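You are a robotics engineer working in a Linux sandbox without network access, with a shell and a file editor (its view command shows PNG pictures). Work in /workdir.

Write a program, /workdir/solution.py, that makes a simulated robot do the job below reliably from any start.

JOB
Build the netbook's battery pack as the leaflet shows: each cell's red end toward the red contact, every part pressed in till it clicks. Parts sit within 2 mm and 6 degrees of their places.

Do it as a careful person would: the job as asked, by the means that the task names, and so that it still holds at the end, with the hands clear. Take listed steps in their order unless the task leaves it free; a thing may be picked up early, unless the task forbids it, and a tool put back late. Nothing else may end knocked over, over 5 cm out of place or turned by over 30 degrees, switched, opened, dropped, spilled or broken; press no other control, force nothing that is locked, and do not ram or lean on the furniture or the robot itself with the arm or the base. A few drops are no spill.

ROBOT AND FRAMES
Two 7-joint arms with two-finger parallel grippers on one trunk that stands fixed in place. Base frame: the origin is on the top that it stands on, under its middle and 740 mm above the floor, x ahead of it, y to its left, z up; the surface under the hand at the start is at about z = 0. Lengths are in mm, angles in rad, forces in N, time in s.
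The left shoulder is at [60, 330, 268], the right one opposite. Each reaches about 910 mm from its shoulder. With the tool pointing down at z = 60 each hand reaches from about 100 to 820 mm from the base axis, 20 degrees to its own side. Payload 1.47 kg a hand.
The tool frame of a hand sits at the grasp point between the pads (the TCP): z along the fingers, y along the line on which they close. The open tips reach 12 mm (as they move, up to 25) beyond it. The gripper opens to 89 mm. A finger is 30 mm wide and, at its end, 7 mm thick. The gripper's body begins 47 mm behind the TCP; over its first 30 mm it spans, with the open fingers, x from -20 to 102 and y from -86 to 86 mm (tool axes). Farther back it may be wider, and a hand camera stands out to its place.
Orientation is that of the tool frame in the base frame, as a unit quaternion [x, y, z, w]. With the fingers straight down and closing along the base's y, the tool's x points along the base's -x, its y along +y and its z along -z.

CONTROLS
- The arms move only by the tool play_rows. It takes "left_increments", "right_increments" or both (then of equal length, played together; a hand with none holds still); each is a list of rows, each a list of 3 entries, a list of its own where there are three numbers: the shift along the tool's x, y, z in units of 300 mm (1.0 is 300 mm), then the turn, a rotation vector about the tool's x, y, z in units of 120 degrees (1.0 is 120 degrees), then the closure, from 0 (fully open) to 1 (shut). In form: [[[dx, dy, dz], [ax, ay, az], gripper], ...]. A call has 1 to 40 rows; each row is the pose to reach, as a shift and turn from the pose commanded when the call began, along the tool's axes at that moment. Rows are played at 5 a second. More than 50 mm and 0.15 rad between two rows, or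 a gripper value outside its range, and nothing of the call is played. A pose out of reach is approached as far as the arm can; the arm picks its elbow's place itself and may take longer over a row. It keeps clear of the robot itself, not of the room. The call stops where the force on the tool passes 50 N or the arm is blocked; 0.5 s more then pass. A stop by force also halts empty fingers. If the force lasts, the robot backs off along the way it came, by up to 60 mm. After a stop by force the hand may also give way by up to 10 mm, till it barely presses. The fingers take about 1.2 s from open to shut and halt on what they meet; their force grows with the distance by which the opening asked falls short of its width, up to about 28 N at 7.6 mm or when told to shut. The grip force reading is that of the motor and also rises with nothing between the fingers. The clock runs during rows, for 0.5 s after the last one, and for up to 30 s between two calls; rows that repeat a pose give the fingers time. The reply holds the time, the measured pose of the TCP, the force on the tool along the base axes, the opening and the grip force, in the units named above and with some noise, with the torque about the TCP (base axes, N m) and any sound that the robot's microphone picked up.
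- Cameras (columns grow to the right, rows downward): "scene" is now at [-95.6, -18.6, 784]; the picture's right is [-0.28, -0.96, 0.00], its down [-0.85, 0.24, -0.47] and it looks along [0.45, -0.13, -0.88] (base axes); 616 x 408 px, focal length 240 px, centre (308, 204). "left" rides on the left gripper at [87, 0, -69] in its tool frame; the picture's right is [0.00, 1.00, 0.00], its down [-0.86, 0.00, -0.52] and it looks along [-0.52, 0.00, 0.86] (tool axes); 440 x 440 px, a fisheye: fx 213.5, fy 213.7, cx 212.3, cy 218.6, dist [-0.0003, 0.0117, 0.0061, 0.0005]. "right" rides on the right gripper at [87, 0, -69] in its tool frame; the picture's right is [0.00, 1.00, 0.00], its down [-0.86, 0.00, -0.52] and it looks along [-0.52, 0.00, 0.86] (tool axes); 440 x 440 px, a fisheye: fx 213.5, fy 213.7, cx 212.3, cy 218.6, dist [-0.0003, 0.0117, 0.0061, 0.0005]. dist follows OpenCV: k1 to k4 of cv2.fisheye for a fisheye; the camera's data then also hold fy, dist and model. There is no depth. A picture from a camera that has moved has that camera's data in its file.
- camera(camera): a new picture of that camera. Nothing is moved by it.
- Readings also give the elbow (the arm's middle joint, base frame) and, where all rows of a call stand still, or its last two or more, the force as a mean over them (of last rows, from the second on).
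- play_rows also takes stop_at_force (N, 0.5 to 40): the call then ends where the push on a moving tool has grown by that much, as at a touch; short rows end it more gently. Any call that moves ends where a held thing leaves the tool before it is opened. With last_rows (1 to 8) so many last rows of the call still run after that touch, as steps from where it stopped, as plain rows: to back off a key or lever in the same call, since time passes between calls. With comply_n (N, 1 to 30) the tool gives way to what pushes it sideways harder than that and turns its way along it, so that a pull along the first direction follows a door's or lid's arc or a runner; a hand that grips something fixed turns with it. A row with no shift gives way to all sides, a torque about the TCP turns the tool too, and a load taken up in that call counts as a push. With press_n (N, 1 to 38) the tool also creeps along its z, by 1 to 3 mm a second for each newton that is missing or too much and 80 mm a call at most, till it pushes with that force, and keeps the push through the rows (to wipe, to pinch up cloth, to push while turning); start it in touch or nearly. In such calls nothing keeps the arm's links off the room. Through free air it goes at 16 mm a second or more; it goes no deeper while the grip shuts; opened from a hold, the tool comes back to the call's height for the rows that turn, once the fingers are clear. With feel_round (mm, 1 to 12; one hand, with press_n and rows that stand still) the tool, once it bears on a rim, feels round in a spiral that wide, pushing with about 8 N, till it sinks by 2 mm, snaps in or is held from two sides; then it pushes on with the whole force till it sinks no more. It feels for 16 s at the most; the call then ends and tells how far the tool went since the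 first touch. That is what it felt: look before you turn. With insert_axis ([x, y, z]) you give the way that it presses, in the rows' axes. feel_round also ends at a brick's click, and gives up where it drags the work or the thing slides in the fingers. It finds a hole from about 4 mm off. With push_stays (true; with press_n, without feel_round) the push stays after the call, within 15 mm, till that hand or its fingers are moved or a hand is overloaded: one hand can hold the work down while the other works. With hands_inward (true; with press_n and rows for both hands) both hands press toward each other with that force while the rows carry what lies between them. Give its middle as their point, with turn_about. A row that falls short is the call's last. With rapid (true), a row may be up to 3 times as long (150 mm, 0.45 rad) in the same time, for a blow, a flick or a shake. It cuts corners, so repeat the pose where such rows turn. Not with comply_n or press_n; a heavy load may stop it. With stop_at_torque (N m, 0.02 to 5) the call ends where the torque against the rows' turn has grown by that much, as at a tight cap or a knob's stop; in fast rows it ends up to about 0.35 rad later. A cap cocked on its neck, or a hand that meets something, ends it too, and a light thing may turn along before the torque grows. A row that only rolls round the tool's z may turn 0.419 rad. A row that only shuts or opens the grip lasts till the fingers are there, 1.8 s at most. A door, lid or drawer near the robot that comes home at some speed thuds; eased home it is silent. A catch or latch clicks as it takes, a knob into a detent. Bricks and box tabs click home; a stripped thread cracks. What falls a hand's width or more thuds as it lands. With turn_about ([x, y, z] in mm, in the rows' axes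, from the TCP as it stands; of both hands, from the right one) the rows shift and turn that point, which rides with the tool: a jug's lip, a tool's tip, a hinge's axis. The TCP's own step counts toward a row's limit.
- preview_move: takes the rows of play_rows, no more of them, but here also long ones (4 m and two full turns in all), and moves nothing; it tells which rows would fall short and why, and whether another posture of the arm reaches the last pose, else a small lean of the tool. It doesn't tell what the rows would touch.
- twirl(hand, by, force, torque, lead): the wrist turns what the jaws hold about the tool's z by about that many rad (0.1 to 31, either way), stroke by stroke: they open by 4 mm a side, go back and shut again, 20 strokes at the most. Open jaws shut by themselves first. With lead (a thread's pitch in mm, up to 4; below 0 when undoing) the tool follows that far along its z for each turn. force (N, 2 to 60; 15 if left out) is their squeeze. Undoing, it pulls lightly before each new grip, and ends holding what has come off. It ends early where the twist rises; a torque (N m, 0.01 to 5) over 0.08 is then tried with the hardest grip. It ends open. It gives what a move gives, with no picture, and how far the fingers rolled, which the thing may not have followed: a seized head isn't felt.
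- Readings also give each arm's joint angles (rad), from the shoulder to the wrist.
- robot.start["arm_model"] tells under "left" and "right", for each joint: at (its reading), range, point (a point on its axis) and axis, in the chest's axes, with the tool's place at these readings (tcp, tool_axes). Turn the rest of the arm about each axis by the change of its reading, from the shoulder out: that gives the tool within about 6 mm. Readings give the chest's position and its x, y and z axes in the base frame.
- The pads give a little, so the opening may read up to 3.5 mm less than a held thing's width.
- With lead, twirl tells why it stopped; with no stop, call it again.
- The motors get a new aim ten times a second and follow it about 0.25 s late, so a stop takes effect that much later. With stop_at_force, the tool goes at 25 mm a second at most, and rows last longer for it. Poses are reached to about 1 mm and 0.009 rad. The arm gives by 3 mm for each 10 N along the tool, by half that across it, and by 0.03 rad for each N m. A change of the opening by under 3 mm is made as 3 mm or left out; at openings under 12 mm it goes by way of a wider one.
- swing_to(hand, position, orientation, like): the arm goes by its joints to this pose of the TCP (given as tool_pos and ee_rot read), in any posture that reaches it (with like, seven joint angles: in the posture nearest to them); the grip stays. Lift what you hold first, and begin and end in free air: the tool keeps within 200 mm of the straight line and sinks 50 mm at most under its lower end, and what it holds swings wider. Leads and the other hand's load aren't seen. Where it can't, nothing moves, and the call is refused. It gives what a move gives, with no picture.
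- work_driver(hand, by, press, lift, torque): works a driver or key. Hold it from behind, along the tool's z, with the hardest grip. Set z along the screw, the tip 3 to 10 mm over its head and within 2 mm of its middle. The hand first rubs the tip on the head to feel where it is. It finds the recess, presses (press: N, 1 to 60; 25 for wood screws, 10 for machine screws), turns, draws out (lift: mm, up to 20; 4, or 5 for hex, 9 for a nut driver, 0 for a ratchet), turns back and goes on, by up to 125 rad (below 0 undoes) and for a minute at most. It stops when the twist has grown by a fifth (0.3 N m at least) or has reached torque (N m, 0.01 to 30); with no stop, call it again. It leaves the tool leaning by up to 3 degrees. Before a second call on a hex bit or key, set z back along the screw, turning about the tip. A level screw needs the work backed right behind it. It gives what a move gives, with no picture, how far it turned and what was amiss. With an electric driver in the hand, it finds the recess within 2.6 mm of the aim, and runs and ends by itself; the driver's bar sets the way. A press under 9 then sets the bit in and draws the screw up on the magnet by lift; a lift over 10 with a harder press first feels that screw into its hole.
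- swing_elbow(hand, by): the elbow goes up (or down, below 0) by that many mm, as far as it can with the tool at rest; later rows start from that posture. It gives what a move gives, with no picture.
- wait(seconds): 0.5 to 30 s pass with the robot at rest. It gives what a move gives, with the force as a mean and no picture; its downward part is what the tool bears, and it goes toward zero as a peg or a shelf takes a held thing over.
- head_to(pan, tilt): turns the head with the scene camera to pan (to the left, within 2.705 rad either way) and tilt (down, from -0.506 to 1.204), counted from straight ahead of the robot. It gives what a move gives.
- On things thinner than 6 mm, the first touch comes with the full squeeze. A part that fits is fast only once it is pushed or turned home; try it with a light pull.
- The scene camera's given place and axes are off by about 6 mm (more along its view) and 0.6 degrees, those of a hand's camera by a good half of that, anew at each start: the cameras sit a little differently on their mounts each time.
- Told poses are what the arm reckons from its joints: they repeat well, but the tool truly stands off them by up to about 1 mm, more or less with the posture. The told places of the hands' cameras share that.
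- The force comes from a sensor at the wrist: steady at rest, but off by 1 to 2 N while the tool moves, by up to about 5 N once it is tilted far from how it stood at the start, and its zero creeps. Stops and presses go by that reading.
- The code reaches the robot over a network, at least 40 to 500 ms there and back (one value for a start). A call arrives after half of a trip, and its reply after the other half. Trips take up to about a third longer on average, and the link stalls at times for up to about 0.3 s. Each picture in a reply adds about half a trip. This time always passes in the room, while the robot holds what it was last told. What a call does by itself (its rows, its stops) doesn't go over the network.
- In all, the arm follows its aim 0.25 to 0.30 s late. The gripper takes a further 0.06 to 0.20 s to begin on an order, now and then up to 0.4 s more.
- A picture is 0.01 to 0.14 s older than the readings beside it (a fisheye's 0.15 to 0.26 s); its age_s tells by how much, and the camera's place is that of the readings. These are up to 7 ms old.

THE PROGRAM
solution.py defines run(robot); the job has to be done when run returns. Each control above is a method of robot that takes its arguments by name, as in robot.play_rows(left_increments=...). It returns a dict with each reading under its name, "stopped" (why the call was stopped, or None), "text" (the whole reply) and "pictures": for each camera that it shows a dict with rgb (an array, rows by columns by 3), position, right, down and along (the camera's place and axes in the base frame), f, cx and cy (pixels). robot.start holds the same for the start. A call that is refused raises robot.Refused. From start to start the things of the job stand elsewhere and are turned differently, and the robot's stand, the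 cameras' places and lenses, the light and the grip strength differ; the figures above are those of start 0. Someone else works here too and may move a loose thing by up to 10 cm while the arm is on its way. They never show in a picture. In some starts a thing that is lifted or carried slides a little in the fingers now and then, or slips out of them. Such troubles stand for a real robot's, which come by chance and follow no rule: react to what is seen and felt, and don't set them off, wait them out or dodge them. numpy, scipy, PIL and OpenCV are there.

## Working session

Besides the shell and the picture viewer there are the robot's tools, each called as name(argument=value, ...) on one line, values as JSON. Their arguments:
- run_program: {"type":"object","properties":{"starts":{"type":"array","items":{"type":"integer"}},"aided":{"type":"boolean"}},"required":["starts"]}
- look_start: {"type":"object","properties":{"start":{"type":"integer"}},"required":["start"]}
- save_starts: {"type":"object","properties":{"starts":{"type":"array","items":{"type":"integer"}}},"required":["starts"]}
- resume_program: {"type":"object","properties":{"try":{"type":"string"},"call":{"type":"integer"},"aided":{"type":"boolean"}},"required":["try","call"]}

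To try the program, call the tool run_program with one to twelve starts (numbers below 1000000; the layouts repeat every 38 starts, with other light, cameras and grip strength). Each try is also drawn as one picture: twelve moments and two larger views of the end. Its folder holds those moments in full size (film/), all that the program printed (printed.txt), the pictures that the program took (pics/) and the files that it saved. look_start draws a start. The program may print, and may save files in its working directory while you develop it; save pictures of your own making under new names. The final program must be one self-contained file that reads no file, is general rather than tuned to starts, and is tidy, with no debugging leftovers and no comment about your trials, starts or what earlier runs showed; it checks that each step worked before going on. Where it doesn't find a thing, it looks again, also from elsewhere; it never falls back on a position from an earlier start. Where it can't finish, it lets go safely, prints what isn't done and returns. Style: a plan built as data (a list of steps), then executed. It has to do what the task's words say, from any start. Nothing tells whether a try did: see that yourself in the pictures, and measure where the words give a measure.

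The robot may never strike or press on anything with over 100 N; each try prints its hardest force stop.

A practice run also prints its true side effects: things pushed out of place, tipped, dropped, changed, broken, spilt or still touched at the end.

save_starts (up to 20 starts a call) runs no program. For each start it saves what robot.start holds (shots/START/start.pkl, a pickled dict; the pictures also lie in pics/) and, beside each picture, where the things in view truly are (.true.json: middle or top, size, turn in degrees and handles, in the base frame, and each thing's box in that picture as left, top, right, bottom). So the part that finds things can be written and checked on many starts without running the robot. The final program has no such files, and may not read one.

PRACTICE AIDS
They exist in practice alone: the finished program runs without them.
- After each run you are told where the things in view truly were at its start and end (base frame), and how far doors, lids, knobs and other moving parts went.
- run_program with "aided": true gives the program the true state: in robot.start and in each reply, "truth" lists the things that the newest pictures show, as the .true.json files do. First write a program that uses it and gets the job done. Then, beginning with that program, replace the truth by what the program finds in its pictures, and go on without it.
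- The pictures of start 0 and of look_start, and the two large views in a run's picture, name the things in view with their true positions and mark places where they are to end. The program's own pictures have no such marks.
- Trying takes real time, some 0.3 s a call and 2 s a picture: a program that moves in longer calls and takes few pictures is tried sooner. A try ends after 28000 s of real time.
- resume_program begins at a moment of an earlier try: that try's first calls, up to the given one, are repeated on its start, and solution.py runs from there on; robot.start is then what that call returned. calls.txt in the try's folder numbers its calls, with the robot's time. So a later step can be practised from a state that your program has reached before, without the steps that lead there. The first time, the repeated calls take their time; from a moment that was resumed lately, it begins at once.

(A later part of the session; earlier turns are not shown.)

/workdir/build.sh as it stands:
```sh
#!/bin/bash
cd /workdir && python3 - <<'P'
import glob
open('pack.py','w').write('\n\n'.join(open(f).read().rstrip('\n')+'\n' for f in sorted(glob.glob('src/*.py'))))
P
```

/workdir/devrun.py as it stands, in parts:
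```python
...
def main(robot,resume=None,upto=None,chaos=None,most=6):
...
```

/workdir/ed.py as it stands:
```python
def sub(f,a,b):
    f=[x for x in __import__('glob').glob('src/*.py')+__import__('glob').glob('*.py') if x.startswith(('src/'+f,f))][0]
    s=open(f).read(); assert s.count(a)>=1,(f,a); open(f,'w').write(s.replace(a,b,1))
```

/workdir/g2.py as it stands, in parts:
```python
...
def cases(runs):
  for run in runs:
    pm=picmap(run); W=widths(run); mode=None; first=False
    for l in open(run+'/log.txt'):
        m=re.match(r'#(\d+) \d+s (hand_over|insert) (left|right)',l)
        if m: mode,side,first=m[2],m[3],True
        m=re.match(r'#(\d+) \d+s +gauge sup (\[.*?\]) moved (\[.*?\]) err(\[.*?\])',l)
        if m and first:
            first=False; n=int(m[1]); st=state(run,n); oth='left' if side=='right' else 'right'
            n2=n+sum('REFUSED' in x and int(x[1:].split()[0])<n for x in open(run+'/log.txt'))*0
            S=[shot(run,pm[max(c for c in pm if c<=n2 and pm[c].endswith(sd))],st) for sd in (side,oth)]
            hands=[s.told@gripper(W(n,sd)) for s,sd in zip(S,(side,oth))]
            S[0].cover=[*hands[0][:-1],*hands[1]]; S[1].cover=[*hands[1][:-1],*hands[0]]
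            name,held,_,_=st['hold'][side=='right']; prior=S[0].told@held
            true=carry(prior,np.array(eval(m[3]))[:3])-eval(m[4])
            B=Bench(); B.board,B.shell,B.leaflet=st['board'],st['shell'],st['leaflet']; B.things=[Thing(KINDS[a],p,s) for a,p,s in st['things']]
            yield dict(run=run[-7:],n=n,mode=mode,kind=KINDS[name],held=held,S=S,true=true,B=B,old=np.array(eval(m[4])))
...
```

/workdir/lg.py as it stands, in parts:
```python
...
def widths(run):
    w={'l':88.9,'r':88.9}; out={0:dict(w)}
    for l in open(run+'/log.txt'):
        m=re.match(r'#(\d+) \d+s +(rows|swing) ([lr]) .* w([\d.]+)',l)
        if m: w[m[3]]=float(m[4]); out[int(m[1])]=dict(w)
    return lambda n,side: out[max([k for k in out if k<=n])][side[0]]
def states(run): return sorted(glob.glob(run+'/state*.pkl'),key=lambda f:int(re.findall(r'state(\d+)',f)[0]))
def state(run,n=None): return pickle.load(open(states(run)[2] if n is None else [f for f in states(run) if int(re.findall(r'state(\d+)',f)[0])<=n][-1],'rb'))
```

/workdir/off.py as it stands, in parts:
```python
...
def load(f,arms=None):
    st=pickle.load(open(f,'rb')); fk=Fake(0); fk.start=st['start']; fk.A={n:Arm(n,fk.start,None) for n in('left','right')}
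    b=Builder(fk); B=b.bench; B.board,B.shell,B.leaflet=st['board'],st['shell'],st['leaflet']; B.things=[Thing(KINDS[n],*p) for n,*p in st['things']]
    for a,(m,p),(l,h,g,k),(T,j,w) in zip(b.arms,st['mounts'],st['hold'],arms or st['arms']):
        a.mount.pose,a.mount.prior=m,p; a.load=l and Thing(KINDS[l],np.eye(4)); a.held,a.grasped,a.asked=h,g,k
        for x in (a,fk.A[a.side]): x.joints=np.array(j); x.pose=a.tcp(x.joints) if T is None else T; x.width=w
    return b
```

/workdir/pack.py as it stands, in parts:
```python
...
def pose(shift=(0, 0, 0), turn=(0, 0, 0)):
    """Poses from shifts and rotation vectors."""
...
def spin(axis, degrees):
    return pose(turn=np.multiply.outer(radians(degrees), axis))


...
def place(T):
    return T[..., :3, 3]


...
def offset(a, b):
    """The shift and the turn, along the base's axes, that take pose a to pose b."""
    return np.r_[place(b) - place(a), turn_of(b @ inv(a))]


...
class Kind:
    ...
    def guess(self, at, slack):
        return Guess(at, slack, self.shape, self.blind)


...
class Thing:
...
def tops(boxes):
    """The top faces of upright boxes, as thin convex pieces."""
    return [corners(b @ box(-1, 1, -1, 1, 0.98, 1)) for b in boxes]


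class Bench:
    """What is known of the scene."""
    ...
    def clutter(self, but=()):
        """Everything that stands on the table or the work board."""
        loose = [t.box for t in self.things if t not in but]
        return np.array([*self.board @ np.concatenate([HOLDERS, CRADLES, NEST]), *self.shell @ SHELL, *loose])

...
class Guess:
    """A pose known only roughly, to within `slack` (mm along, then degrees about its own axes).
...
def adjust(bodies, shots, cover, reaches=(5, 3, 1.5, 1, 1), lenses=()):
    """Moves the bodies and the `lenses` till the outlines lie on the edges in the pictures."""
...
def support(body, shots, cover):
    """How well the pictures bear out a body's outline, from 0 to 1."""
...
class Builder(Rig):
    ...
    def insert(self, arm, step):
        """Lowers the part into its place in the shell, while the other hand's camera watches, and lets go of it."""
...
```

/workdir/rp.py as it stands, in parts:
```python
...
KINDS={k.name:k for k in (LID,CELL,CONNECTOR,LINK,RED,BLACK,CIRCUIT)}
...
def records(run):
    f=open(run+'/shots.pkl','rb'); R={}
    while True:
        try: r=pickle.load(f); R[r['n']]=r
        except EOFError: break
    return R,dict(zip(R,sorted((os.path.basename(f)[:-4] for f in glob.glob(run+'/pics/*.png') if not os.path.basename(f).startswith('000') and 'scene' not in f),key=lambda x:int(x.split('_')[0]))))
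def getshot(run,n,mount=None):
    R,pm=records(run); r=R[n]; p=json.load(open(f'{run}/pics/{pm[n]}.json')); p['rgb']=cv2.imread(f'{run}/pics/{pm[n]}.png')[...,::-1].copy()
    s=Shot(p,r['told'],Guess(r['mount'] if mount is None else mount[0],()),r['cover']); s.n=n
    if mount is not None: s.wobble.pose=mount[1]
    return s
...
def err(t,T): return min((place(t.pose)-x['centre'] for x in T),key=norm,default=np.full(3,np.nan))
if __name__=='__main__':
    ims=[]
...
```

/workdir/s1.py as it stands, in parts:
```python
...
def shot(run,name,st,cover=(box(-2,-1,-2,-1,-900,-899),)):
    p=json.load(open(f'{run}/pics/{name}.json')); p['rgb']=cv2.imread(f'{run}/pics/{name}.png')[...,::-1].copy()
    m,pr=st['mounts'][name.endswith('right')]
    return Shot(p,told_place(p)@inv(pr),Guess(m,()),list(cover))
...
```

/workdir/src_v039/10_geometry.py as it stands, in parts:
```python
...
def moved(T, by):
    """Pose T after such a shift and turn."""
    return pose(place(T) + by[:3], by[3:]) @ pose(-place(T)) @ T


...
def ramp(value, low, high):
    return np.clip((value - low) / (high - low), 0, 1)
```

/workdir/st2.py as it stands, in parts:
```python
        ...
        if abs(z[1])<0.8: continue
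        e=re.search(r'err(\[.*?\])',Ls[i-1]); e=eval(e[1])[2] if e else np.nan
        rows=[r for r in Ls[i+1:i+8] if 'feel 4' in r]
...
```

View /workdir/runs/042_start179/ov0734_gauge.jpg

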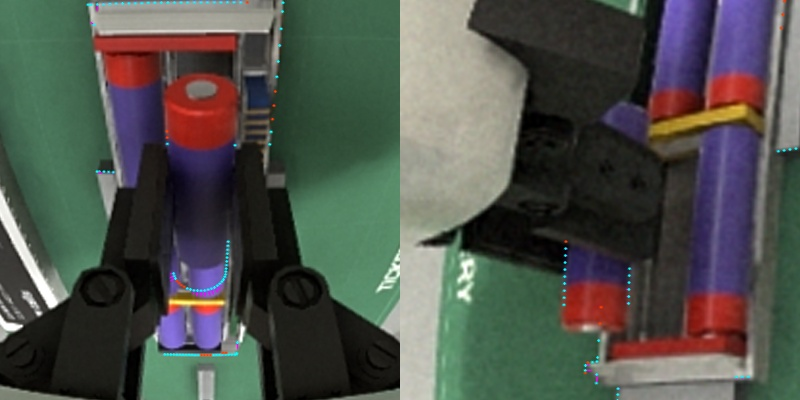

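```bash
cd /workdir; cat lg.py | head -20; cat > g6.py <<'E'
"offline replay of gauge: both hypotheses"
from rp import *
import re
def events(run):
    R,_=records(run); ns=list(R); seen=set(); ctx=None
    states=sorted(int(re.search(r'state(\d+)',f).group(1)) for f in glob.glob(run+'/state*.pkl'))
    for l in open(run+'/log.txt'):
        m=re.match(r'#\d+ \d+s (insert|hand_over) (left|right)',l)
        if m: ctx=m.groups()
        if 'gauge sup' in l:
            n=int(l.split()[0][1:])
            if n in seen or 'err' not in l: continue
            seen.add(n); i=ns.index(n); pair=[ns[i],ns[i-1]] if ctx[0]=='insert' else [ns[i-1],ns[i]]
            mv=np.array(eval(re.search(r'moved (\[.*?\])',l).group(1))); e=np.array(eval(re.search(r'err(\[.*?\])',l).group(1)))
            name,prior=R[pair[0]]['held'][0]
            yield dict(run=run,n=n,ctx=ctx[0],pair=pair,kind=name,prior=prior,true=place(prior@pose(mv[:3]))-e,state=max(s for s in states if s<n),line=l)
def setup(ev):
    st=pickle.load(open(f"{ev['run']}/state{ev['state']}.pkl",'rb')); B=Bench(); B.board,B.shell,B.leaflet=st['board'],st['shell'],st['leaflet']; B.things=[Thing(KINDS[n],*p) for n,*p in st['things']]
    S=[getshot(ev['run'],n) for n in ev['pair']]
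    if ev['ctx']!='insert': S[1].wobble.slack=(1.2,1.2,1.2,.2,.2,.2)
    bodies=[Guess(B.shell,(0.3,0.3,0.01,0.01,0.01,0.1),{'grey':tops([*TRAY,*inv(NEST_MIDDLE)@NEST])})] if ev['ctx']=='insert' else []
    return B,S,bodies
def hyp(ev,free,roll,reach):
    B,S,bodies=setup(ev); kind=KINDS[ev['kind']]; cover=B.clutter(); held=inv(S[0].told)@ev['prior']; closing=abs(held[1,:3])>.7; play=.7 if bodies else .3
    slack=np.r_[np.where(closing,play,free),np.where(closing,roll,1)]; slack[3]*=.1 if kind is CELL else 1
    g=kind.guess(ev['prior'],slack)
    if reach: adjust([g],S,cover,reach)
    adjust([g,*bodies],S,cover,(2,1.5,1,1),[s.wobble for s in S])
    return g.pose,support(g,S,cover)
if __name__=='__main__':
    out=[]
    for run in sorted(glob.glob(sys.argv[1])):
        for ev in events(run):
            ev['fits']={k:hyp(ev,*k) for k in ((4,8,(8,5,3)),(.8,8,(8,5,3)),(.8,2,(3,)))}; out.append(ev)
    pickle.dump(out,open(sys.argv[2],'wb')); print(len(out))
E
export OMP_NUM_THREADS=1 OPENBLAS_NUM_THREADS=1; (time python3 g6.py 'runs/039_*' /tmp/g39.pkl) 2>&1 | tail -5 & python3 g6.py 'runs/042_*' /tmp/g42.pkl; wait
```

```text
"run folder helpers: picmap (log call number -> picture name), widths, laststate"
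from s1 import *
import re,os
def picmap(run):
    ps=sorted((os.path.basename(f)[:-4] for f in glob.glob(run+'/pics/*.png') if not os.path.basename(f).startswith('000')),key=lambda x:int(x.split('_')[0]))
    cs=[int(l.split()[0]) for l in open(run+'/calls.txt') if l.rstrip().endswith('camera')]
    return dict(zip(cs,ps))
def widths(run):
    w={'l':88.9,'r':88.9}; out={0:dict(w)}
    for l in open(run+'/log.txt'):
        m=re.match(r'#(\d+) \d+s +(rows|swing) ([lr]) .* w([\d.]+)',l)
        if m: w[m[3]]=float(m[4]); out[int(m[1])]=dict(w)
    return lambda n,side: out[max([k for k in out if k<=n])][side[0]]
def states(run): return sorted(glob.glob(run+'/state*.pkl'),key=lambda f:int(re.findall(r'state(\d+)',f)[0]))
def state(run,n=None): return pickle.load(open(states(run)[2] if n is None else [f for f in states(run) if int(re.findall(r'state(\d+)',f)[0])<=n][-1],'rb'))
173

real	1m40.343s
user	1m36.545s
sys	0m2.446s
210
```

```bash
cd /workdir; cat > g7.py <<'E'
from rp import *
E=pickle.load(open('/tmp/g39.pkl','rb'))+pickle.load(open('/tmp/g42.pkl','rb'))
for e in E:
    F=list(e['fits'].values()); er=[norm(place(p)-e['true']) for p,s in F]; pe=norm(place(e['prior'])-e['true'])
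    ang=[np.degrees(norm(offset(e['prior'],p)[3:])) for p,s in F]
    if max(er)>2 or pe>2.5 or max(ang)>7: print(e['run'][5:],e['n'],e['ctx'][:4],e['kind'][:9],f'prior {pe:.1f} |',' | '.join(f'e{a:.1f} s{s:.2f} d{norm(place(p-e["prior"])):.1f} a{t:.0f}' for a,(p,s),t in zip(er,F,ang)))
for c in ('insert','hand_over'):
    A=np.array([[norm(place(p)-e['true']) for p,s in [(e['prior'],0),*e['fits'].values()]] for e in E if e['ctx']==c]); print(c,len(A),np.median(A,0),np.quantile(A,.95,axis=0))
E
python3 g7.py
```

```text
039_start161 192 hand black con prior 1.0 | e2.1 s0.30 d3.0 a3 | e0.9 s0.28 d1.9 a3 | e1.0 s0.26 d0.1 a1
039_start163 388 hand yellow co prior 1.8 | e2.5 s0.51 d0.8 a1 | e2.2 s0.52 d0.4 a1 | e2.2 s0.51 d0.4 a1
039_start166 205 hand black con prior 0.5 | e3.8 s0.16 d4.1 a11 | e1.1 s0.17 d1.5 a14 | e0.4 s0.19 d0.7 a0
039_start166 290 hand red conta prior 0.8 | e2.7 s0.39 d2.1 a2 | e1.4 s0.40 d0.7 a2 | e1.4 s0.36 d0.7 a1
039_start166 352 hand yellow co prior 2.8 | e1.1 s0.45 d3.5 a3 | e1.2 s0.43 d1.6 a2 | e1.3 s0.43 d1.5 a2
039_start166 451 hand yellow co prior 1.1 | e2.9 s0.49 d2.2 a4 | e1.4 s0.49 d0.6 a2 | e1.5 s0.50 d0.6 a1
039_start166 666 inse cell prior 2.9 | e0.5 s0.43 d2.4 a1 | e1.2 s0.44 d1.9 a0 | e1.3 s0.44 d1.8 a0
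039_start167 366 hand yellow co prior 1.8 | e2.5 s0.37 d2.6 a3 | e1.5 s0.33 d0.7 a2 | e1.3 s0.35 d0.6 a2
039_start169 77 hand protectio prior 1.6 | e3.3 s0.29 d2.9 a3 | e1.9 s0.28 d1.3 a2 | e1.8 s0.26 d0.6 a0
039_start169 199 hand black con prior 1.3 | e3.2 s0.36 d2.5 a1 | e1.9 s0.35 d0.8 a0 | e1.9 s0.34 d0.8 a1
039_start171 75 hand protectio prior 1.0 | e2.7 s0.29 d2.9 a0 | e0.8 s0.29 d0.5 a0 | e0.8 s0.29 d0.6 a0
039_start172 284 inse red conta prior 0.5 | e2.8 s0.35 d2.3 a1 | e1.3 s0.34 d0.9 a1 | e1.3 s0.34 d0.9 a1
039_start175 271 hand red conta prior 0.8 | e2.6 s0.32 d2.3 a3 | e1.1 s0.31 d0.5 a3 | e1.0 s0.26 d0.4 a1
039_start175 640 inse cell prior 0.9 | e2.6 s0.30 d1.7 a0 | e1.7 s0.32 d0.8 a0 | e1.6 s0.31 d0.8 a0
042_start178 211 hand black con prior 0.7 | e3.1 s0.25 d3.7 a28 | e0.1 s0.24 d0.7 a27 | e1.0 s0.16 d1.0 a1
042_start178 298 hand red conta prior 0.6 | e2.7 s0.23 d2.2 a4 | e2.1 s0.23 d1.5 a4 | e1.8 s0.16 d1.2 a1
042_start178 373 hand yellow co prior 0.7 | e2.7 s0.38 d2.3 a4 | e1.4 s0.39 d0.9 a4 | e1.1 s0.32 d0.6 a2
042_start179 198 hand black con prior 0.6 | e1.5 s0.22 d1.8 a24 | e0.6 s0.19 d0.5 a19 | e0.7 s0.27 d0.5 a1
042_start179 314 hand red conta prior 0.4 | e2.0 s0.55 d1.8 a3 | e0.9 s0.55 d0.7 a0 | e0.9 s0.55 d0.7 a0
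042_start179 734 inse cell prior 0.9 | e4.8 s0.36 d5.3 a6 | e0.6 s0.32 d0.4 a0 | e0.6 s0.32 d0.4 a0
042_start180 316 hand yellow co prior 0.5 | e2.2 s0.38 d1.8 a5 | e0.9 s0.40 d0.7 a1 | e0.9 s0.40 d0.7 a1
042_start181 321 hand yellow co prior 0.9 | e2.1 s0.40 d1.5 a0 | e1.1 s0.43 d0.4 a1 | e1.1 s0.43 d0.4 a1
042_start182 107 hand blade con prior 4.3 | e2.7 s0.40 d2.4 a3 | e2.9 s0.40 d1.6 a1 | e3.0 s0.39 d1.5 a0
042_start182 465 inse cell prior 0.7 | e3.9 s0.47 d4.2 a3 | e0.1 s0.54 d0.7 a0 | e0.1 s0.55 d0.7 a0
042_start182 543 inse cell prior 1.8 | e2.3 s0.48 d2.4 a1 | e1.3 s0.49 d0.8 a2 | e1.1 s0.48 d1.0 a1
042_start184 211 hand black con prior 0.7 | e2.0 s0.43 d1.7 a1 | e0.9 s0.49 d0.6 a1 | e0.9 s0.49 d0.6 a1
042_start184 297 hand red conta prior 1.2 | e2.2 s0.48 d1.2 a2 | e1.5 s0.52 d0.3 a2 | e1.5 s0.52 d0.3 a1
042_start184 378 inse yellow co prior 3.6 | e0.9 s0.45 d3.0 a0 | e1.4 s0.45 d2.3 a1 | e1.4 s0.43 d2.3 a1
042_start184 448 hand yellow co prior 0.6 | e2.8 s0.56 d2.4 a1 | e1.4 s0.59 d0.9 a1 | e1.4 s0.59 d0.9 a1
042_start185 148 hand protectio prior 1.3 | e3.7 s0.25 d3.4 a0 | e1.2 s0.23 d0.2 a1 | e1.2 s0.24 d0.2 a1
042_start185 333 hand red conta prior 1.0 | e2.5 s0.37 d1.9 a2 | e1.0 s0.36 d0.7 a2 | e1.1 s0.35 d0.6 a1
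042_start185 461 hand yellow co prior 1.6 | e2.5 s0.47 d0.9 a1 | e1.8 s0.47 d0.2 a1 | e1.8 s0.47 d0.2 a1
042_start185 743 inse lid prior 6.9 | e0.4 s0.77 d6.7 a0 | e1.7 s0.75 d5.3 a1 | e1.8 s0.74 d5.2 a1
042_start186 212 hand black con prior 0.9 | e2.0 s0.31 d1.4 a1 | e1.0 s0.32 d0.6 a2 | e1.0 s0.35 d0.6 a1
042_start186 268 hand red conta prior 1.5 | e2.2 s0.40 d0.8 a1 | e1.6 s0.40 d0.3 a1 | e1.6 s0.40 d0.3 a1
042_start186 320 hand yellow co prior 0.4 | e2.0 s0.45 d1.9 a2 | e0.9 s0.43 d0.7 a1 | e0.8 s0.44 d0.7 a1
042_start186 381 hand yellow co prior 0.7 | e2.4 s0.51 d1.7 a2 | e1.3 s0.53 d0.7 a0 | e1.3 s0.53 d0.7 a0
042_start186 432 inse cell prior 1.8 | e2.1 s0.59 d2.3 a0 | e1.2 s0.60 d1.3 a1 | e1.3 s0.60 d1.3 a1
042_start188 82 hand protectio prior 0.8 | e3.5 s0.22 d3.2 a2 | e1.0 s0.21 d0.4 a1 | e1.0 s0.23 d0.2 a1
042_start189 128 hand blade con prior 0.2 | e2.5 s0.31 d2.5 a23 | e0.3 s0.28 d0.2 a9 | e0.1 s0.28 d0.2 a0
042_start189 199 hand black con prior 0.9 | e5.5 s0.20 d5.6 a24 | e1.1 s0.15 d1.5 a15 | e0.8 s0.12 d0.2 a1
042_start189 256 hand red conta prior 0.8 | e3.3 s0.40 d2.6 a5 | e1.7 s0.41 d0.8 a4 | e1.3 s0.36 d0.5 a1
042_start189 311 hand yellow co prior 0.4 | e2.1 s0.49 d2.5 a1 | e0.6 s0.43 d1.0 a1 | e0.6 s0.43 d1.0 a1
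042_start189 469 inse cell prior 1.2 | e2.4 s0.51 d1.9 a2 | e1.0 s0.52 d0.4 a1 | e1.0 s0.53 d0.4 a0
insert 258 [0.96 0.84 0.79 0.78] [1.88 1.65 1.48 1.46]
hand_over 125 [0.87 1.4  0.96 0.94] [2.03 3.14 1.79 1.77]
```

```bash
cd /workdir; cat > g8.py <<'E'
from g6 import *
E=pickle.load(open(sys.argv[1],'rb')); rng=np.random.default_rng(1); out=[]
for e in E:
    base=e['fits'][(.8,2,(3,))][0]; kind=KINDS[e['kind']]; B,S,_=setup(e); closing=abs((inv(S[0].told)@e['prior'])[1,:3]).argmax(); tcp=S[0].told
    for mode in ('none','slide','turn'):
        if mode=='none': P=e['prior']
        else:
            if mode=='slide': a=rng.uniform(0,6.28); d=rng.uniform(4,8); M=pose((d*np.cos(a),0,d*np.sin(a)*.6))
            else: M=pose(tip(10)*Z-4*Z)@spin(Y,rng.choice([-1,1])*rng.uniform(5,12))@pose(-tip(10)*Z+4*Z)
            P=tcp@M@inv(tcp)@e['prior']
        e2=dict(e,prior=P); out.append(dict(id=(e['run'],e['n']),mode=mode,ctx=e['ctx'],kind=e['kind'],prior=P,base=base,true=e['true'],fits=[hyp(e2,*k) for k in ((4,8,(8,5,3)),(.8,2,(8,5,3)))]))
pickle.dump(out,open(sys.argv[2],'wb'))
E
export OMP_NUM_THREADS=1 OPENBLAS_NUM_THREADS=1; python3 g8.py /tmp/g39.pkl /tmp/h39.pkl & python3 g8.py /tmp/g42.pkl /tmp/h42.pkl; wait
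cat > g9.py <<'E'
from rp import *
E=pickle.load(open('/tmp/h39.pkl','rb'))+pickle.load(open('/tmp/h42.pkl','rb'))
def d(e,p): return norm(place(p-e['prior']))
def pickA(e): (l,sl),(t,st)=e['fits']; return (l,sl) if d(e,l)>3.5 else (t,st)
def pickB(th):
    def f(e): (l,sl),(t,st)=e['fits']; return (l,sl) if d(e,t)>th else (t,st)
    return f
def pickC(m,th=99):
    def f(e): (l,sl),(t,st)=e['fits']; return (l,sl) if sl>st+m or d(e,t)>th else (t,st)
    return f
St={'loose':lambda e:e['fits'][0],'tight':lambda e:e['fits'][1],'A':pickA,'B1.5':pickB(1.5),'B2':pickB(2),'B2.5':pickB(2.5),'C.05':pickC(.05),'C.1':pickC(.1),'C.05,2':pickC(.05,2),'C.08,2':pickC(.08,2),'C.1,2.5':pickC(.1,2.5)}
for ctx in ('insert','hand_over'):
  print(ctx)
  for n,f in St.items():
    row=[]
    for mode in ('none','slide','turn'):
        er=[];an=[]
        for e in E:
            if e['mode']==mode and e['ctx']==ctx:
                p,s=f(e); p=p if s>.2 else e['prior']; er.append(norm(place(p)-e['true'])); an.append(np.degrees(norm(offset(e['base'],p)[3:])))
        er=np.array(er);an=np.array(an); row.append(f'{mode} med {np.median(er):.1f} >2.5: {(er>2.5).mean():.3f} >4: {(er>4).mean():.3f} a>5: {(an>5).mean():.3f}')
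    print(f'  {n:8}',' | '.join(row))
E
python3 g9.py
```

```text
insert
  loose    none med 0.8 >2.5: 0.016 >4: 0.004 a>5: 0.004 | slide med 0.9 >2.5: 0.112 >4: 0.066 a>5: 0.008 | turn med 0.9 >2.5: 0.050 >4: 0.008 a>5: 0.035
  tight    none med 0.8 >2.5: 0.000 >4: 0.000 a>5: 0.000 | slide med 2.2 >2.5: 0.422 >4: 0.209 a>5: 0.004 | turn med 1.0 >2.5: 0.019 >4: 0.000 a>5: 0.264
  A        none med 0.8 >2.5: 0.008 >4: 0.004 a>5: 0.004 | slide med 1.0 >2.5: 0.159 >4: 0.078 a>5: 0.004 | turn med 1.0 >2.5: 0.035 >4: 0.008 a>5: 0.256
  B1.5     none med 0.8 >2.5: 0.000 >4: 0.000 a>5: 0.000 | slide med 1.0 >2.5: 0.264 >4: 0.174 a>5: 0.004 | turn med 1.0 >2.5: 0.035 >4: 0.004 a>5: 0.252
  B2       none med 0.8 >2.5: 0.000 >4: 0.000 a>5: 0.000 | slide med 1.0 >2.5: 0.295 >4: 0.190 a>5: 0.004 | turn med 1.0 >2.5: 0.023 >4: 0.004 a>5: 0.256
  B2.5     none med 0.8 >2.5: 0.000 >4: 0.000 a>5: 0.000 | slide med 1.2 >2.5: 0.318 >4: 0.194 a>5: 0.004 | turn med 1.0 >2.5: 0.019 >4: 0.004 a>5: 0.264
  C.05     none med 0.8 >2.5: 0.000 >4: 0.000 a>5: 0.000 | slide med 1.3 >2.5: 0.174 >4: 0.093 a>5: 0.008 | turn med 0.9 >2.5: 0.023 >4: 0.004 a>5: 0.101
  C.1      none med 0.8 >2.5: 0.000 >4: 0.000 a>5: 0.000 | slide med 1.7 >2.5: 0.283 >4: 0.124 a>5: 0.004 | turn med 1.0 >2.5: 0.023 >4: 0.004 a>5: 0.225
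  C.05,2   none med 0.8 >2.5: 0.000 >4: 0.000 a>5: 0.000 | slide med 0.9 >2.5: 0.151 >4: 0.093 a>5: 0.008 | turn med 0.9 >2.5: 0.023 >4: 0.004 a>5: 0.101
  C.08,2   none med 0.8 >2.5: 0.000 >4: 0.000 a>5: 0.000 | slide med 1.0 >2.5: 0.190 >4: 0.112 a>5: 0.004 | turn med 0.9 >2.5: 0.019 >4: 0.004 a>5: 0.182
  C.1,2.5  none med 0.8 >2.5: 0.000 >4: 0.000 a>5: 0.000 | slide med 1.0 >2.5: 0.213 >4: 0.120 a>5: 0.004 | turn med 1.0 >2.5: 0.023 >4: 0.004 a>5: 0.225
hand_over
  loose    none med 1.4 >2.5: 0.136 >4: 0.000 a>5: 0.064 | slide med 1.8 >2.5: 0.328 >4: 0.176 a>5: 0.104 | turn med 1.4 >2.5: 0.160 >4: 0.072 a>5: 0.240
  tight    none med 0.9 >2.5: 0.008 >4: 0.000 a>5: 0.000 | slide med 3.2 >2.5: 0.688 >4: 0.328 a>5: 0.024 | turn med 1.3 >2.5: 0.176 >4: 0.104 a>5: 0.472
  A        none med 0.9 >2.5: 0.016 >4: 0.000 a>5: 0.008 | slide med 2.0 >2.5: 0.432 >4: 0.208 a>5: 0.088 | turn med 1.3 >2.5: 0.120 >4: 0.072 a>5: 0.432
  B1.5     none med 0.9 >2.5: 0.016 >4: 0.000 a>5: 0.000 | slide med 2.1 >2.5: 0.448 >4: 0.224 a>5: 0.088 | turn med 1.2 >2.5: 0.128 >4: 0.088 a>5: 0.432
  B2       none med 0.9 >2.5: 0.008 >4: 0.000 a>5: 0.000 | slide med 2.8 >2.5: 0.536 >4: 0.280 a>5: 0.072 | turn med 1.2 >2.5: 0.120 >4: 0.080 a>5: 0.448
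  B2.5     none med 0.9 >2.5: 0.008 >4: 0.000 a>5: 0.000 | slide med 2.9 >2.5: 0.552 >4: 0.288 a>5: 0.064 | turn med 1.3 >2.5: 0.136 >4: 0.080 a>5: 0.456
  C.05     none med 1.0 >2.5: 0.016 >4: 0.000 a>5: 0.016 | slide med 2.8 >2.5: 0.584 >4: 0.248 a>5: 0.040 | turn med 1.3 >2.5: 0.168 >4: 0.088 a>5: 0.416
  C.1      none med 0.9 >2.5: 0.008 >4: 0.000 a>5: 0.000 | slide med 3.2 >2.5: 0.664 >4: 0.312 a>5: 0.024 | turn med 1.3 >2.5: 0.168 >4: 0.096 a>5: 0.456
  C.05,2   none med 1.0 >2.5: 0.016 >4: 0.000 a>5: 0.016 | slide med 2.4 >2.5: 0.480 >4: 0.240 a>5: 0.088 | turn med 1.2 >2.5: 0.136 >4: 0.072 a>5: 0.416
  C.08,2   none med 0.9 >2.5: 0.016 >4: 0.000 a>5: 0.008 | slide med 2.7 >2.5: 0.528 >4: 0.272 a>5: 0.072 | turn med 1.2 >2.5: 0.128 >4: 0.080 a>5: 0.440
  C.1,2.5  none med 0.9 >2.5: 0.008 >4: 0.000 a>5: 0.000 | slide med 2.9 >2.5: 0.544 >4: 0.280 a>5: 0.064 | turn med 1.3 >2.5: 0.136 >4: 0.080 a>5: 0.448
```

```bash
cd /workdir; cp -r src src_v042; cat > /tmp/e.py <<'E'
import sys; sys.path.insert(0,'/workdir')
from ed import sub
sub('60','''        for free in (4, 0.8):       # unless it has clearly slid, it is very nearly where it was taken
            slack = np.r_[np.where(closing, play, free), np.where(closing, 8, 1)]
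            slack[3] *= 0.1 if kind is CELL else 1
            guess = kind.guess(arm.pose @ arm.held, slack)
            adjust([guess], shots, cover, (8, 5, 3))
            adjust([guess, *bodies], shots, cover, (2, 1.5, 1, 1), [shot.wobble for shot in shots])
            if norm(place(guess.pose - guess.prior)) > 3.5:
                break
        if support(guess, shots, cover) > 0.2:
            arm.held = inv(arm.pose) @ guess.pose
''','''
        def fitted(shift, turn):
            slack = np.r_[np.where(closing, play, shift), np.where(closing, turn, 1)]
            slack[3] *= 0.1 if kind is CELL else 1
            guess = kind.guess(arm.pose @ arm.held, slack)
            adjust([guess], shots, cover, (8, 5, 3))
            adjust([guess, *bodies], shots, cover, (2, 1.5, 1, 1), [shot.wobble for shot in shots])
            return support(guess, shots, cover), offset(guess.prior, guess.pose)

        if_slid = fitted(4, 8)[0]
        sure, change = fitted(0.8, 2)       # unless it has clearly slid, it is very nearly where it was taken
        if if_slid > sure + 0.05 or norm(change[:3]) > 2:
            sure, change = fitted(4, 8)
        if sure > 0.2 + ramp(norm(change[3:]), 0.2, 0.45) / 5:
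            arm.held = inv(arm.pose) @ moved(arm.pose @ arm.held, change)
''')
E
python3 /tmp/e.py; sed -n 40,130p src/10_geometry.py
```

```text
def spin(axis, degrees):
    return pose(turn=np.multiply.outer(radians(degrees), axis))


def frame(x, z, at=(0, 0, 0)):
    """Poses whose z axis lies along z, and whose x axis lies as near to x as it can."""
    x, z, at = np.broadcast_arrays(x, unit(z), at)
    y = unit(np.cross(z, x))
    out = pose(at)
    out[..., :3, :3] = np.stack([np.cross(y, z), y, z], -1)
    return out


def unit(v):
    return v / np.maximum(norm(v, axis=-1, keepdims=True), 1e-9)


def place(T):
    return T[..., :3, 3]


def carry(T, points):
    return points @ T[:3, :3].T + T[:3, 3]


def turn_of(T):
    return Rotation.from_matrix(T[:3, :3]).as_rotvec()


def offset(a, b):
    """The shift and the turn, along the base's axes, that take pose a to pose b."""
    return np.r_[place(b) - place(a), turn_of(b @ inv(a))]


def moved(T, by):
    """Pose T after such a shift and turn."""
    return pose(place(T) + by[:3], by[3:]) @ pose(-place(T)) @ T


def box(x0, x1, y0, y1, z0, z1):
    out = np.diag([abs(x1 - x0) / 2, abs(y1 - y0) / 2, abs(z1 - z0) / 2, 1])
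    out[:3, 3] = (x0 + x1) / 2, (y0 + y1) / 2, (z0 + z1) / 2
    return out


def block(size, at=(0, 0, 0)):
    return pose(at) @ np.diag([*np.divide(size, 2), 1])


def corners(b):
    return carry(b, np.array(list(itertools.product((-1., 1.), repeat=3))))


def bottom(b):
    return b[..., 2, 3] - abs(b[..., 2, :3]).sum(-1)


def top(b):
    return b[..., 2, 3] + abs(b[..., 2, :3]).sum(-1)


def clearance(a, b, enough=20.):
    """The least gap between the boxes a (..., n) and b (..., m), counted up to `enough`."""
    size_a, size_b = norm(a[..., :3, :3], axis=-2), norm(b[..., :3, :3], axis=-2)
    axes_a, axes_b = a[..., :3, :3] / size_a[..., None, :], b[..., :3, :3] / size_b[..., None, :]
    apart = place(a)[..., :, None, :] - place(b)[..., None, :, :]
    local = np.einsum('...nmi,...mij->...nmj', apart, axes_b)
    gap = norm(np.maximum(abs(local) - size_b[..., None, :, :], 0), axis=-1) - norm(size_a, axis=-1)[..., None]
    close = np.nonzero(gap < enough)
    ea, eb = (np.broadcast_to(e, gap.shape + (3, 3))[close].swapaxes(1, 2)
              for e in (a[..., :, None, :3, :3], b[..., None, :, :3, :3]))
    ways = unit(np.concatenate([ea, eb, np.cross(ea[:, :, None], eb[:, None]).reshape(-1, 9, 3)], 1))
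    spans = abs(ways @ np.concatenate([ea, eb], 1).swapaxes(1, 2)).sum(-1)
    splits = abs(ways @ apart[close][..., None])[..., 0] - spans
    gap[close] = np.where(spans > 1e-3, splits, -np.inf).max(-1)
    return gap.min((-1, -2), initial=enough)


def crosses(starts, ends, boxes):
    """Which of the line segments pass through one of the boxes."""
    into = inv(boxes)
    a, b = (np.einsum('mij,...j->...mi', into[:, :3, :3], p) + into[:, :3, 3] for p in (starts, ends))
    way = np.where(abs(b - a) < 1e-9, 1e-9, b - a)
    low, high = (-1 - a) / way, (1 - a) / way
    enter, leave = np.minimum(low, high).max(-1), np.maximum(low, high).min(-1)
    return ((enter < leave) & (leave > 0) & (enter < 1)).any(-1)


def ramp(value, low, high):
    return np.clip((value - low) / (high - low), 0, 1)
```

```bash
cd /workdir; ./build.sh; cat > solution.py <<'E'
import sys; sys.path.insert(0,'/workdir')
import devrun
def run(robot): devrun.main(robot,chaos={'*':0,'cell':0.05,'lid':0.45},most=3)
E
```

```text
(no output)
```

run_program(starts=[190,191,192,193,194,195,196,197], aided=true)

```text
start 190: the program ran to its end; ended at 1520 s after 823 calls; force stops 0; side effects: none; picture: runs/043_start190/film.png
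truly, at the start (base frame, mm): black contact middle [365.0, 25.0, 25.0], turned -90.0 degrees; link contact middle [255.0, 8.0, 15.0], turned -149.0 degrees; link contact middle [385.0, 228.0, 15.0], turned 90.0 degrees; red contact middle [333.0, 157.0, 15.0], turned 36.0 degrees; lithium cell middle [374.0, -340.0, 26.0], turned -90.0 degrees; lithium cell middle [452.0, -419.0, 18.0], turned 176.0 degrees; lithium cell middle [299.0, -340.0, 26.0], turned -90.0 degrees; lithium cell middle [250.0, -508.0, 21.0], turned 130.0 degrees; lithium cell middle [156.0, -35.0, 21.0], turned 75.0 degrees; lithium cell middle [169.0, -514.0, 21.0], turned -15.0 degrees; protection board middle [266.0, 253.0, 3.0], turned 3.0 degrees; blade connector middle [127.0, 38.0, 3.0], turned 90.0 degrees; battery lid middle [390.0, -145.0, 19.0], turned -90.0 degrees; battery leaflet middle [565.0, -129.0, 133.0], turned -90.0 degrees; battery shell middle [280.0, -145.0, 23.0], turned -90.0 degrees; green work board middle [290.0, -145.0, 10.0], turned -90.0 degrees
truly, at the end (base frame, mm): black contact middle [286.0, -38.0, 24.0], turned 90.0 degrees; link contact middle [286.0, -181.0, 24.0], turned -90.0 degrees; link contact middle [286.0, -109.0, 24.0], turned -90.0 degrees; red contact middle [286.0, -252.0, 24.0], turned -90.0 degrees; lithium cell middle [275.0, -145.0, 23.0], turned -90.0 degrees; lithium cell middle [275.0, -216.0, 23.0], turned -90.0 degrees; lithium cell middle [275.0, -73.0, 23.0], turned -90.0 degrees; lithium cell middle [297.0, -73.0, 23.0], turned -90.0 degrees; lithium cell middle [297.0, -145.0, 23.0], turned -90.0 degrees; lithium cell middle [297.0, -216.0, 23.0], turned -90.0 degrees; battery lid middle [280.0, -145.0, 29.0], turned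 -90.0 degrees; battery shell middle [280.0, -145.0, 23.0], turned -90.0 degrees
protection board: pressed in
blade connector: pressed in
black contact: pressed in
red contact: the fingers met something beside the red contact
red contact: the fingers missed the red contact
red contact: pressed in
left link: pressed in
right link: pressed in
left back cell: the cell slipped out of the right hand
left back cell: pressed in
middle back cell: pressed in
right back cell: pressed in
left front cell: pressed in
middle front cell: pressed in
right front cell: pressed in
lid: pressed in

start 191: the program ran to its end; ended at 2135 s after 974 calls; force stops 0; side effects: none; picture: runs/043_start191/film.png
truly, at the start (base frame, mm): black contact middle [482.0, 209.0, 15.0], turned 8.0 degrees; link contact middle [430.0, 202.0, 15.0], turned 74.0 degrees; link contact middle [348.0, 360.0, 15.0], turned 52.0 degrees; red contact middle [455.0, 377.0, 15.0], turned 49.0 degrees; lithium cell middle [400.0, -201.0, 21.0], turned 109.0 degrees; lithium cell middle [451.0, -364.0, 21.0], turned 119.0 degrees; lithium cell middle [466.0, -189.0, 21.0], turned 108.0 degrees; lithium cell middle [294.0, -324.0, 21.0], turned -112.0 degrees; lithium cell middle [137.0, -42.0, 9.0], turned -30.0 degrees; lithium cell middle [236.0, -309.0, 21.0], turned -78.0 degrees; protection board middle [325.0, 250.0, 25.0], turned -90.0 degrees; blade connector middle [269.0, -32.0, 15.0], turned 64.0 degrees; battery lid middle [440.0, 5.0, 19.0], turned -90.0 degrees; battery leaflet middle [614.0, 29.0, 133.0], turned -89.0 degrees; battery shell middle [330.0, 5.0, 23.0], turned -90.0 degrees; green work board middle [340.0, 5.0, 10.0], turned -90.0 degrees
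truly, at the end (base frame, mm): battery lid middle [330.0, 5.0, 29.0], turned -90.0 degrees
protection board: pressed in
blade connector: pressed in
black contact: the fingers cannot get at the black contact
black contact: the fingers cannot get at the black contact
black contact: the fingers cannot get at the black contact
black contact: the fingers cannot get at the black contact
black contact: the fingers cannot get at the black contact
black contact: the fingers cannot get at the black contact
black contact: the black contact is no longer where it was
black contact: pressed in
red contact: pressed in
left link: pressed in
right link: pressed in
left back cell: the cell slipped out of the right hand
left back cell: pressed in
middle back cell: the cell slipped out of the right hand
middle back cell: pressed in
right back cell: pressed in
left front cell: pressed in
middle front cell: the cell slipped out of the left hand
middle front cell: pressed in
right front cell: pressed in
lid: pressed in

start 192: the program ran to its end; ended at 1236 s after 750 calls; force stops 0; side effects: none; picture: runs/043_start192/film.png
truly, at the start (base frame, mm): black contact middle [416.0, 148.0, 15.0], turned -106.0 degrees; link contact middle [358.0, 137.0, 15.0], turned -21.0 degrees; link contact middle [417.0, 248.0, 15.0], turned -108.0 degrees; red contact middle [325.0, 293.0, 15.0], turned -157.0 degrees; lithium cell middle [424.0, -240.0, 26.0], turned -90.0 degrees; lithium cell middle [392.0, -313.0, 21.0], turned 118.0 degrees; lithium cell middle [349.0, -240.0, 26.0], turned -90.0 degrees; lithium cell middle [488.0, -394.0, 21.0], turned 151.0 degrees; lithium cell middle [175.0, -166.0, 9.0], turned -83.0 degrees; lithium cell middle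 [227.0, -402.0, 21.0], turned 9.0 degrees; protection board middle [440.0, 203.0, 15.0], turned 5.0 degrees; blade connector middle [264.0, -27.0, 15.0], turned -37.0 degrees; battery lid middle [440.0, -45.0, 19.0], turned -90.0 degrees; battery shell middle [330.0, -45.0, 23.0], turned -90.0 degrees; green work board middle [340.0, -45.0, 10.0], turned -90.0 degrees; battery leaflet middle [605.0, -45.0, 133.0], turned -90.0 degrees
truly, at the end (base frame, mm): black contact middle [336.0, 63.0, 24.0], turned -90.0 degrees; link contact middle [336.0, -9.0, 24.0], turned 90.0 degrees; link contact middle [336.0, -80.0, 24.0], turned -90.0 degrees; red contact middle [336.0, -152.0, 24.0], turned 90.0 degrees; lithium cell middle [347.0, 27.0, 23.0], turned -90.0 degrees; lithium cell middle [347.0, -116.0, 23.0], turned -90.0 degrees; lithium cell middle [347.0, -45.0, 23.0], turned -90.0 degrees; battery lid middle [330.0, -45.0, 29.0], turned -90.0 degrees
protection board: the protection board has been moved
protection board: the protection board has been moved
protection board: pressed in
blade connector: pressed in
black contact: the left arm was stopped: stopped (left hand): the arm was blocked (forearm on something outside); the commanded pose is now the measured one
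black contact: pressed in
red contact: pressed in
left link: pressed in
right link: pressed in
left back cell: pressed in
middle back cell: pressed in
right back cell: pressed in
left front cell: pressed in
middle front cell: pressed in
right front cell: pressed in
lid: pressed in

start 193: the program ran to its end; ended at 1193 s after 731 calls; force stops 0; side effects: none; picture: runs/043_start193/film.png
truly, at the start (base frame, mm): black contact middle [247.0, 58.0, 15.0], turned -81.0 degrees; link contact middle [239.0, 116.0, 15.0], turned -116.0 degrees; link contact middle [353.0, 301.0, 3.0], turned -103.0 degrees; red contact middle [299.0, 240.0, 15.0], turned 154.0 degrees; lithium cell middle [330.0, -267.0, 21.0], turned 81.0 degrees; lithium cell middle [471.0, -398.0, 9.0], turned 83.0 degrees; lithium cell middle [299.0, -290.0, 26.0], turned -90.0 degrees; lithium cell middle [333.0, -379.0, 21.0], turned -47.0 degrees; lithium cell middle [116.0, -153.0, 16.0], turned 1.0 degrees; lithium cell middle [183.0, -213.0, 21.0], turned 177.0 degrees; protection board middle [378.0, 206.0, 15.0], turned 14.0 degrees; blade connector middle [191.0, -5.0, 15.0], turned 43.0 degrees; battery lid middle [374.0, -76.0, 19.0], turned 88.0 degrees; battery leaflet middle [565.0, -83.0, 133.0], turned -91.0 degrees; battery shell middle [280.0, -95.0, 23.0], turned -90.0 degrees; green work board middle [290.0, -95.0, 10.0], turned -90.0 degrees
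truly, at the end (base frame, mm): black contact middle [285.0, 12.0, 24.0], turned -90.0 degrees; link contact middle [285.0, -131.0, 24.0], turned -89.0 degrees; link contact middle [285.0, -60.0, 24.0], turned -90.0 degrees; red contact middle [285.0, -203.0, 24.0], turned 90.0 degrees; lithium cell middle [274.0, -95.0, 23.0], turned -90.0 degrees; lithium cell middle [296.0, -95.0, 23.0], turned -90.0 degrees; lithium cell middle [274.0, -167.0, 23.0], turned -90.0 degrees; lithium cell middle [274.0, -24.0, 23.0], turned -90.0 degrees; lithium cell middle [296.0, -167.0, 23.0], turned -90.0 degrees; lithium cell middle [296.0, -24.0, 23.0], turned -90.0 degrees; battery lid middle [280.0, -95.0, 29.0], turned -90.0 degrees
protection board: the protection board slipped out of the left hand
protection board: pressed in
blade connector: pressed in
black contact: pressed in
red contact: pressed in
left link: pressed in
right link: pressed in
left back cell: pressed in
middle back cell: pressed in
right back cell: pressed in
left front cell: pressed in
middle front cell: pressed in
right front cell: pressed in
lid: pressed in

start 194: the program ran to its end; ended at 1883 s after 984 calls; force stops 1, the hardest at 50 N; side effects: none; picture: runs/043_start194/film.png
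truly, at the start (base frame, mm): black contact middle [461.0, 106.0, 15.0], turned -76.0 degrees; link contact middle [470.0, 173.0, 15.0], turned -51.0 degrees; link contact middle [378.0, 234.0, 15.0], turned 130.0 degrees; red contact middle [304.0, 245.0, 15.0], turned -170.0 degrees; lithium cell middle [416.0, -202.0, 21.0], turned -4.0 degrees; lithium cell middle [313.0, -356.0, 21.0], turned 88.0 degrees; lithium cell middle [349.0, -240.0, 26.0], turned -90.0 degrees; lithium cell middle [411.0, -454.0, 9.0], turned -4.0 degrees; lithium cell middle [193.0, -180.0, 21.0], turned -109.0 degrees; lithium cell middle [208.0, -371.0, 21.0], turned 117.0 degrees; protection board middle [339.0, 331.0, 15.0], turned -8.0 degrees; blade connector middle [176.0, 95.0, 3.0], turned -95.0 degrees; battery lid middle [440.0, -45.0, 19.0], turned -90.0 degrees; battery leaflet middle [615.0, -49.0, 133.0], turned -90.0 degrees; battery shell middle [330.0, -45.0, 23.0], turned -90.0 degrees; green work board middle [340.0, -45.0, 10.0], turned -90.0 degrees
truly, at the end (base frame, mm): battery lid middle [330.0, -45.0, 29.0], turned -90.0 degrees
protection board: pressed in
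blade connector: the fingers met something beside the blade connector
blade connector: pressed in
black contact: pressed in
red contact: pressed in
left link: pressed in
right link: pressed in
left back cell: pressed in
middle back cell: pressed in
right back cell: pressed in
left front cell: the cell slipped out of the right hand
left front cell: pressed in
middle front cell: pressed in
right front cell: pressed in
lid: the lid slipped out of the right hand
lid: the lid is no longer where it was
lid: the lid is no longer where it was
lid: the lid is no longer where it was
lid: the lid is no longer where it was
lid: the fingers missed the lid
lid: the lid is no longer where it was
lid: pressed in

start 195: the program ran to its end; ended at 3027 s after 1544 calls; force stops 0; side effects: none; picture: runs/043_start195/film.png
truly, at the start (base frame, mm): black contact middle [389.0, 150.0, 15.0], turned 88.0 degrees; link contact middle [339.0, 130.0, 15.0], turned 167.0 degrees; link contact middle [353.0, 312.0, 15.0], turned 155.0 degrees; red contact middle [299.0, 294.0, 15.0], turned 4.0 degrees; lithium cell middle [434.0, -192.0, 21.0], turned 175.0 degrees; lithium cell middle [442.0, -420.0, 21.0], turned 18.0 degrees; lithium cell middle [349.0, -240.0, 26.0], turned -90.0 degrees; lithium cell middle [304.0, -471.0, 9.0], turned 122.0 degrees; lithium cell middle [223.0, -197.0, 21.0], turned 122.0 degrees; lithium cell middle [192.0, -350.0, 21.0], turned 17.0 degrees; protection board middle [474.0, 302.0, 15.0], turned -86.0 degrees; blade connector middle [264.0, 145.0, 15.0], turned -150.0 degrees; battery lid middle [440.0, -45.0, 19.0], turned -90.0 degrees; battery shell middle [330.0, -45.0, 23.0], turned -90.0 degrees; battery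 leaflet middle [610.0, -39.0, 133.0], turned -90.0 degrees; green work board middle [340.0, -45.0, 10.0], turned -90.0 degrees
truly, at the end (base frame, mm): link contact middle [335.0, -81.0, 24.0], turned -90.0 degrees; red contact middle [335.0, -153.0, 24.0], turned 89.0 degrees; lithium cell middle [324.0, -117.0, 23.0], turned -90.0 degrees; lithium cell middle [324.0, -45.0, 23.0], turned -90.0 degrees; lithium cell middle [346.0, -46.0, 23.0], turned -90.0 degrees; lithium cell middle [346.0, -117.0, 23.0], turned -90.0 degrees; lithium cell middle [324.0, 26.0, 23.0], turned -90.0 degrees; protection board middle [308.0, -20.0, 24.0], turned -90.0 degrees; blade connector middle [307.0, -117.0, 24.0], turned 90.0 degrees; battery lid middle [365.0, -34.0, 30.0], turned -82.0 degrees
protection board: pressed in
blade connector: pressed in
black contact: pressed in
red contact: pressed in
left link: pressed in
right link: pressed in
left back cell: pressed in
middle back cell: the cell slipped out of the right hand
middle back cell: the cell slipped out of the right hand
middle back cell: pressed in
right back cell: pressed in
left front cell: pressed in
middle front cell: pressed in
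right front cell: pressed in
lid: the lid slipped out of the right hand
lid: the lid is no longer where it was
lid: no lid is to be seen
lid: no lid is to be seen
lid: the lid is no longer where it was
lid: no lid is to be seen
lid: the lid is no longer where it was
lid: no lid is to be seen
lid: no lid is to be seen
lid: the lid is no longer where it was
lid: the lid is no longer where it was
lid: no lid is to be seen
lid: the lid is no longer where it was
lid: no lid is to be seen
lid: no lid is to be seen
lid: no lid is to be seen
lid: the lid is no longer where it was
lid: no lid is to be seen
lid: no lid is to be seen
lid: the lid is no longer where it was
lid: no lid is to be seen
lid: the lid is no longer where it was
lid: no lid is to be seen
lid: no lid is to be seen
lid: no lid is to be seen
lid: no lid is to be seen
lid: no lid is to be seen
lid: no lid is to be seen
lid: the lid is no longer where it was
not done: lid

start 196: the program ran to its end; ended at 1304 s after 724 calls; force stops 0; side effects: none; picture: runs/043_start196/film.png
truly, at the start (base frame, mm): black contact middle [385.0, 155.0, 15.0], turned 71.0 degrees; link contact middle [361.0, 205.0, 15.0], turned -61.0 degrees; link contact middle [405.0, 302.0, 15.0], turned -107.0 degrees; red contact middle [357.0, 289.0, 15.0], turned -25.0 degrees; lithium cell middle [424.0, -190.0, 26.0], turned -90.0 degrees; lithium cell middle [472.0, -315.0, 21.0], turned -130.0 degrees; lithium cell middle [300.0, -168.0, 21.0], turned -51.0 degrees; lithium cell middle [342.0, -385.0, 18.0], turned 100.0 degrees; lithium cell middle [152.0, 11.0, 9.0], turned -14.0 degrees; lithium cell middle [212.0, -113.0, 21.0], turned -18.0 degrees; protection board middle [487.0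, 378.0, 15.0], turned 112.0 degrees; blade connector middle [243.0, 107.0, 15.0], turned -142.0 degrees; battery lid middle [444.0, 21.0, 19.0], turned 93.0 degrees; battery leaflet middle [609.0, 50.0, 133.0], turned -88.0 degrees; battery shell middle [330.0, 5.0, 23.0], turned -90.0 degrees; green work board middle [340.0, 5.0, 10.0], turned -90.0 degrees
truly, at the end (base frame, mm): battery lid middle [330.0, 5.0, 29.0], turned -90.0 degrees
protection board: pressed in
blade connector: pressed in
black contact: pressed in
red contact: pressed in
left link: pressed in
right link: pressed in
left back cell: pressed in
middle back cell: pressed in
right back cell: pressed in
left front cell: the cell slipped out of the right hand
left front cell: pressed in
middle front cell: pressed in
right front cell: pressed in
lid: pressed in

start 197: the program ran to its end; ended at 1814 s after 890 calls; force stops 0; side effects: none; picture: runs/043_start197/film.png
truly, at the start (base frame, mm): black contact middle [326.0, 125.0, 15.0], turned 74.0 degrees; link contact middle [415.0, 175.0, 25.0], turned -90.0 degrees; link contact middle [364.0, 251.0, 15.0], turned 13.0 degrees; red contact middle [481.0, 323.0, 15.0], turned 40.0 degrees; lithium cell middle [426.0, -240.0, 26.0], turned -90.0 degrees; lithium cell middle [423.0, -389.0, 24.0], turned 86.0 degrees; lithium cell middle [329.0, -206.0, 21.0], turned -154.0 degrees; lithium cell middle [485.0, -334.0, 21.0], turned 81.0 degrees; lithium cell middle [235.0, 26.0, 21.0], turned 75.0 degrees; lithium cell middle [215.0, -368.0, 21.0], turned -29.0 degrees; protection board middle [328.0, 347.0, 13.0], turned 37.0 degrees; blade connector middle [270.0, -66.0, 15.0], turned 170.0 degrees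; battery lid middle [440.0, -45.0, 19.0], turned -90.0 degrees; battery shell middle [330.0, -45.0, 23.0], turned -90.0 degrees; green work board middle [340.0, -45.0, 10.0], turned -90.0 degrees; battery leaflet middle [605.0, -45.0, 133.0], turned -90.0 degrees
truly, at the end (base frame, mm): black contact middle [336.0, 62.0, 24.0], turned 90.0 degrees; link contact middle [336.0, -10.0, 24.0], turned -91.0 degrees; link contact middle [336.0, -81.0, 24.0], turned 90.0 degrees; red contact middle [336.0, -153.0, 24.0], turned 90.0 degrees; lithium cell middle [325.0, 26.0, 23.0], turned -90.0 degrees; lithium cell middle [325.0, -117.0, 23.0], turned -90.0 degrees; lithium cell middle [347.0, -46.0, 23.0], turned -90.0 degrees; lithium cell middle [347.0, -117.0, 23.0], turned -90.0 degrees; lithium cell middle [347.0, 26.0, 23.0], turned -90.0 degrees; battery lid middle [330.0, -46.0, 29.0], turned -90.0 degrees
protection board: pressed in
blade connector: pressed in
black contact: pressed in
red contact: pressed in
left link: pressed in
right link: pressed in
left back cell: the cell slipped out of the left hand
left back cell: pressed in
middle back cell: the cell slipped out of the right hand
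middle back cell: pressed in
right back cell: pressed in
left front cell: pressed in
middle front cell: pressed in
right front cell: the cell slipped out of the right hand
right front cell: the cell is no longer where it was
right front cell: no cell is to be seen
right front cell: the cell did not click
right front cell: pressed in
lid: pressed in
```

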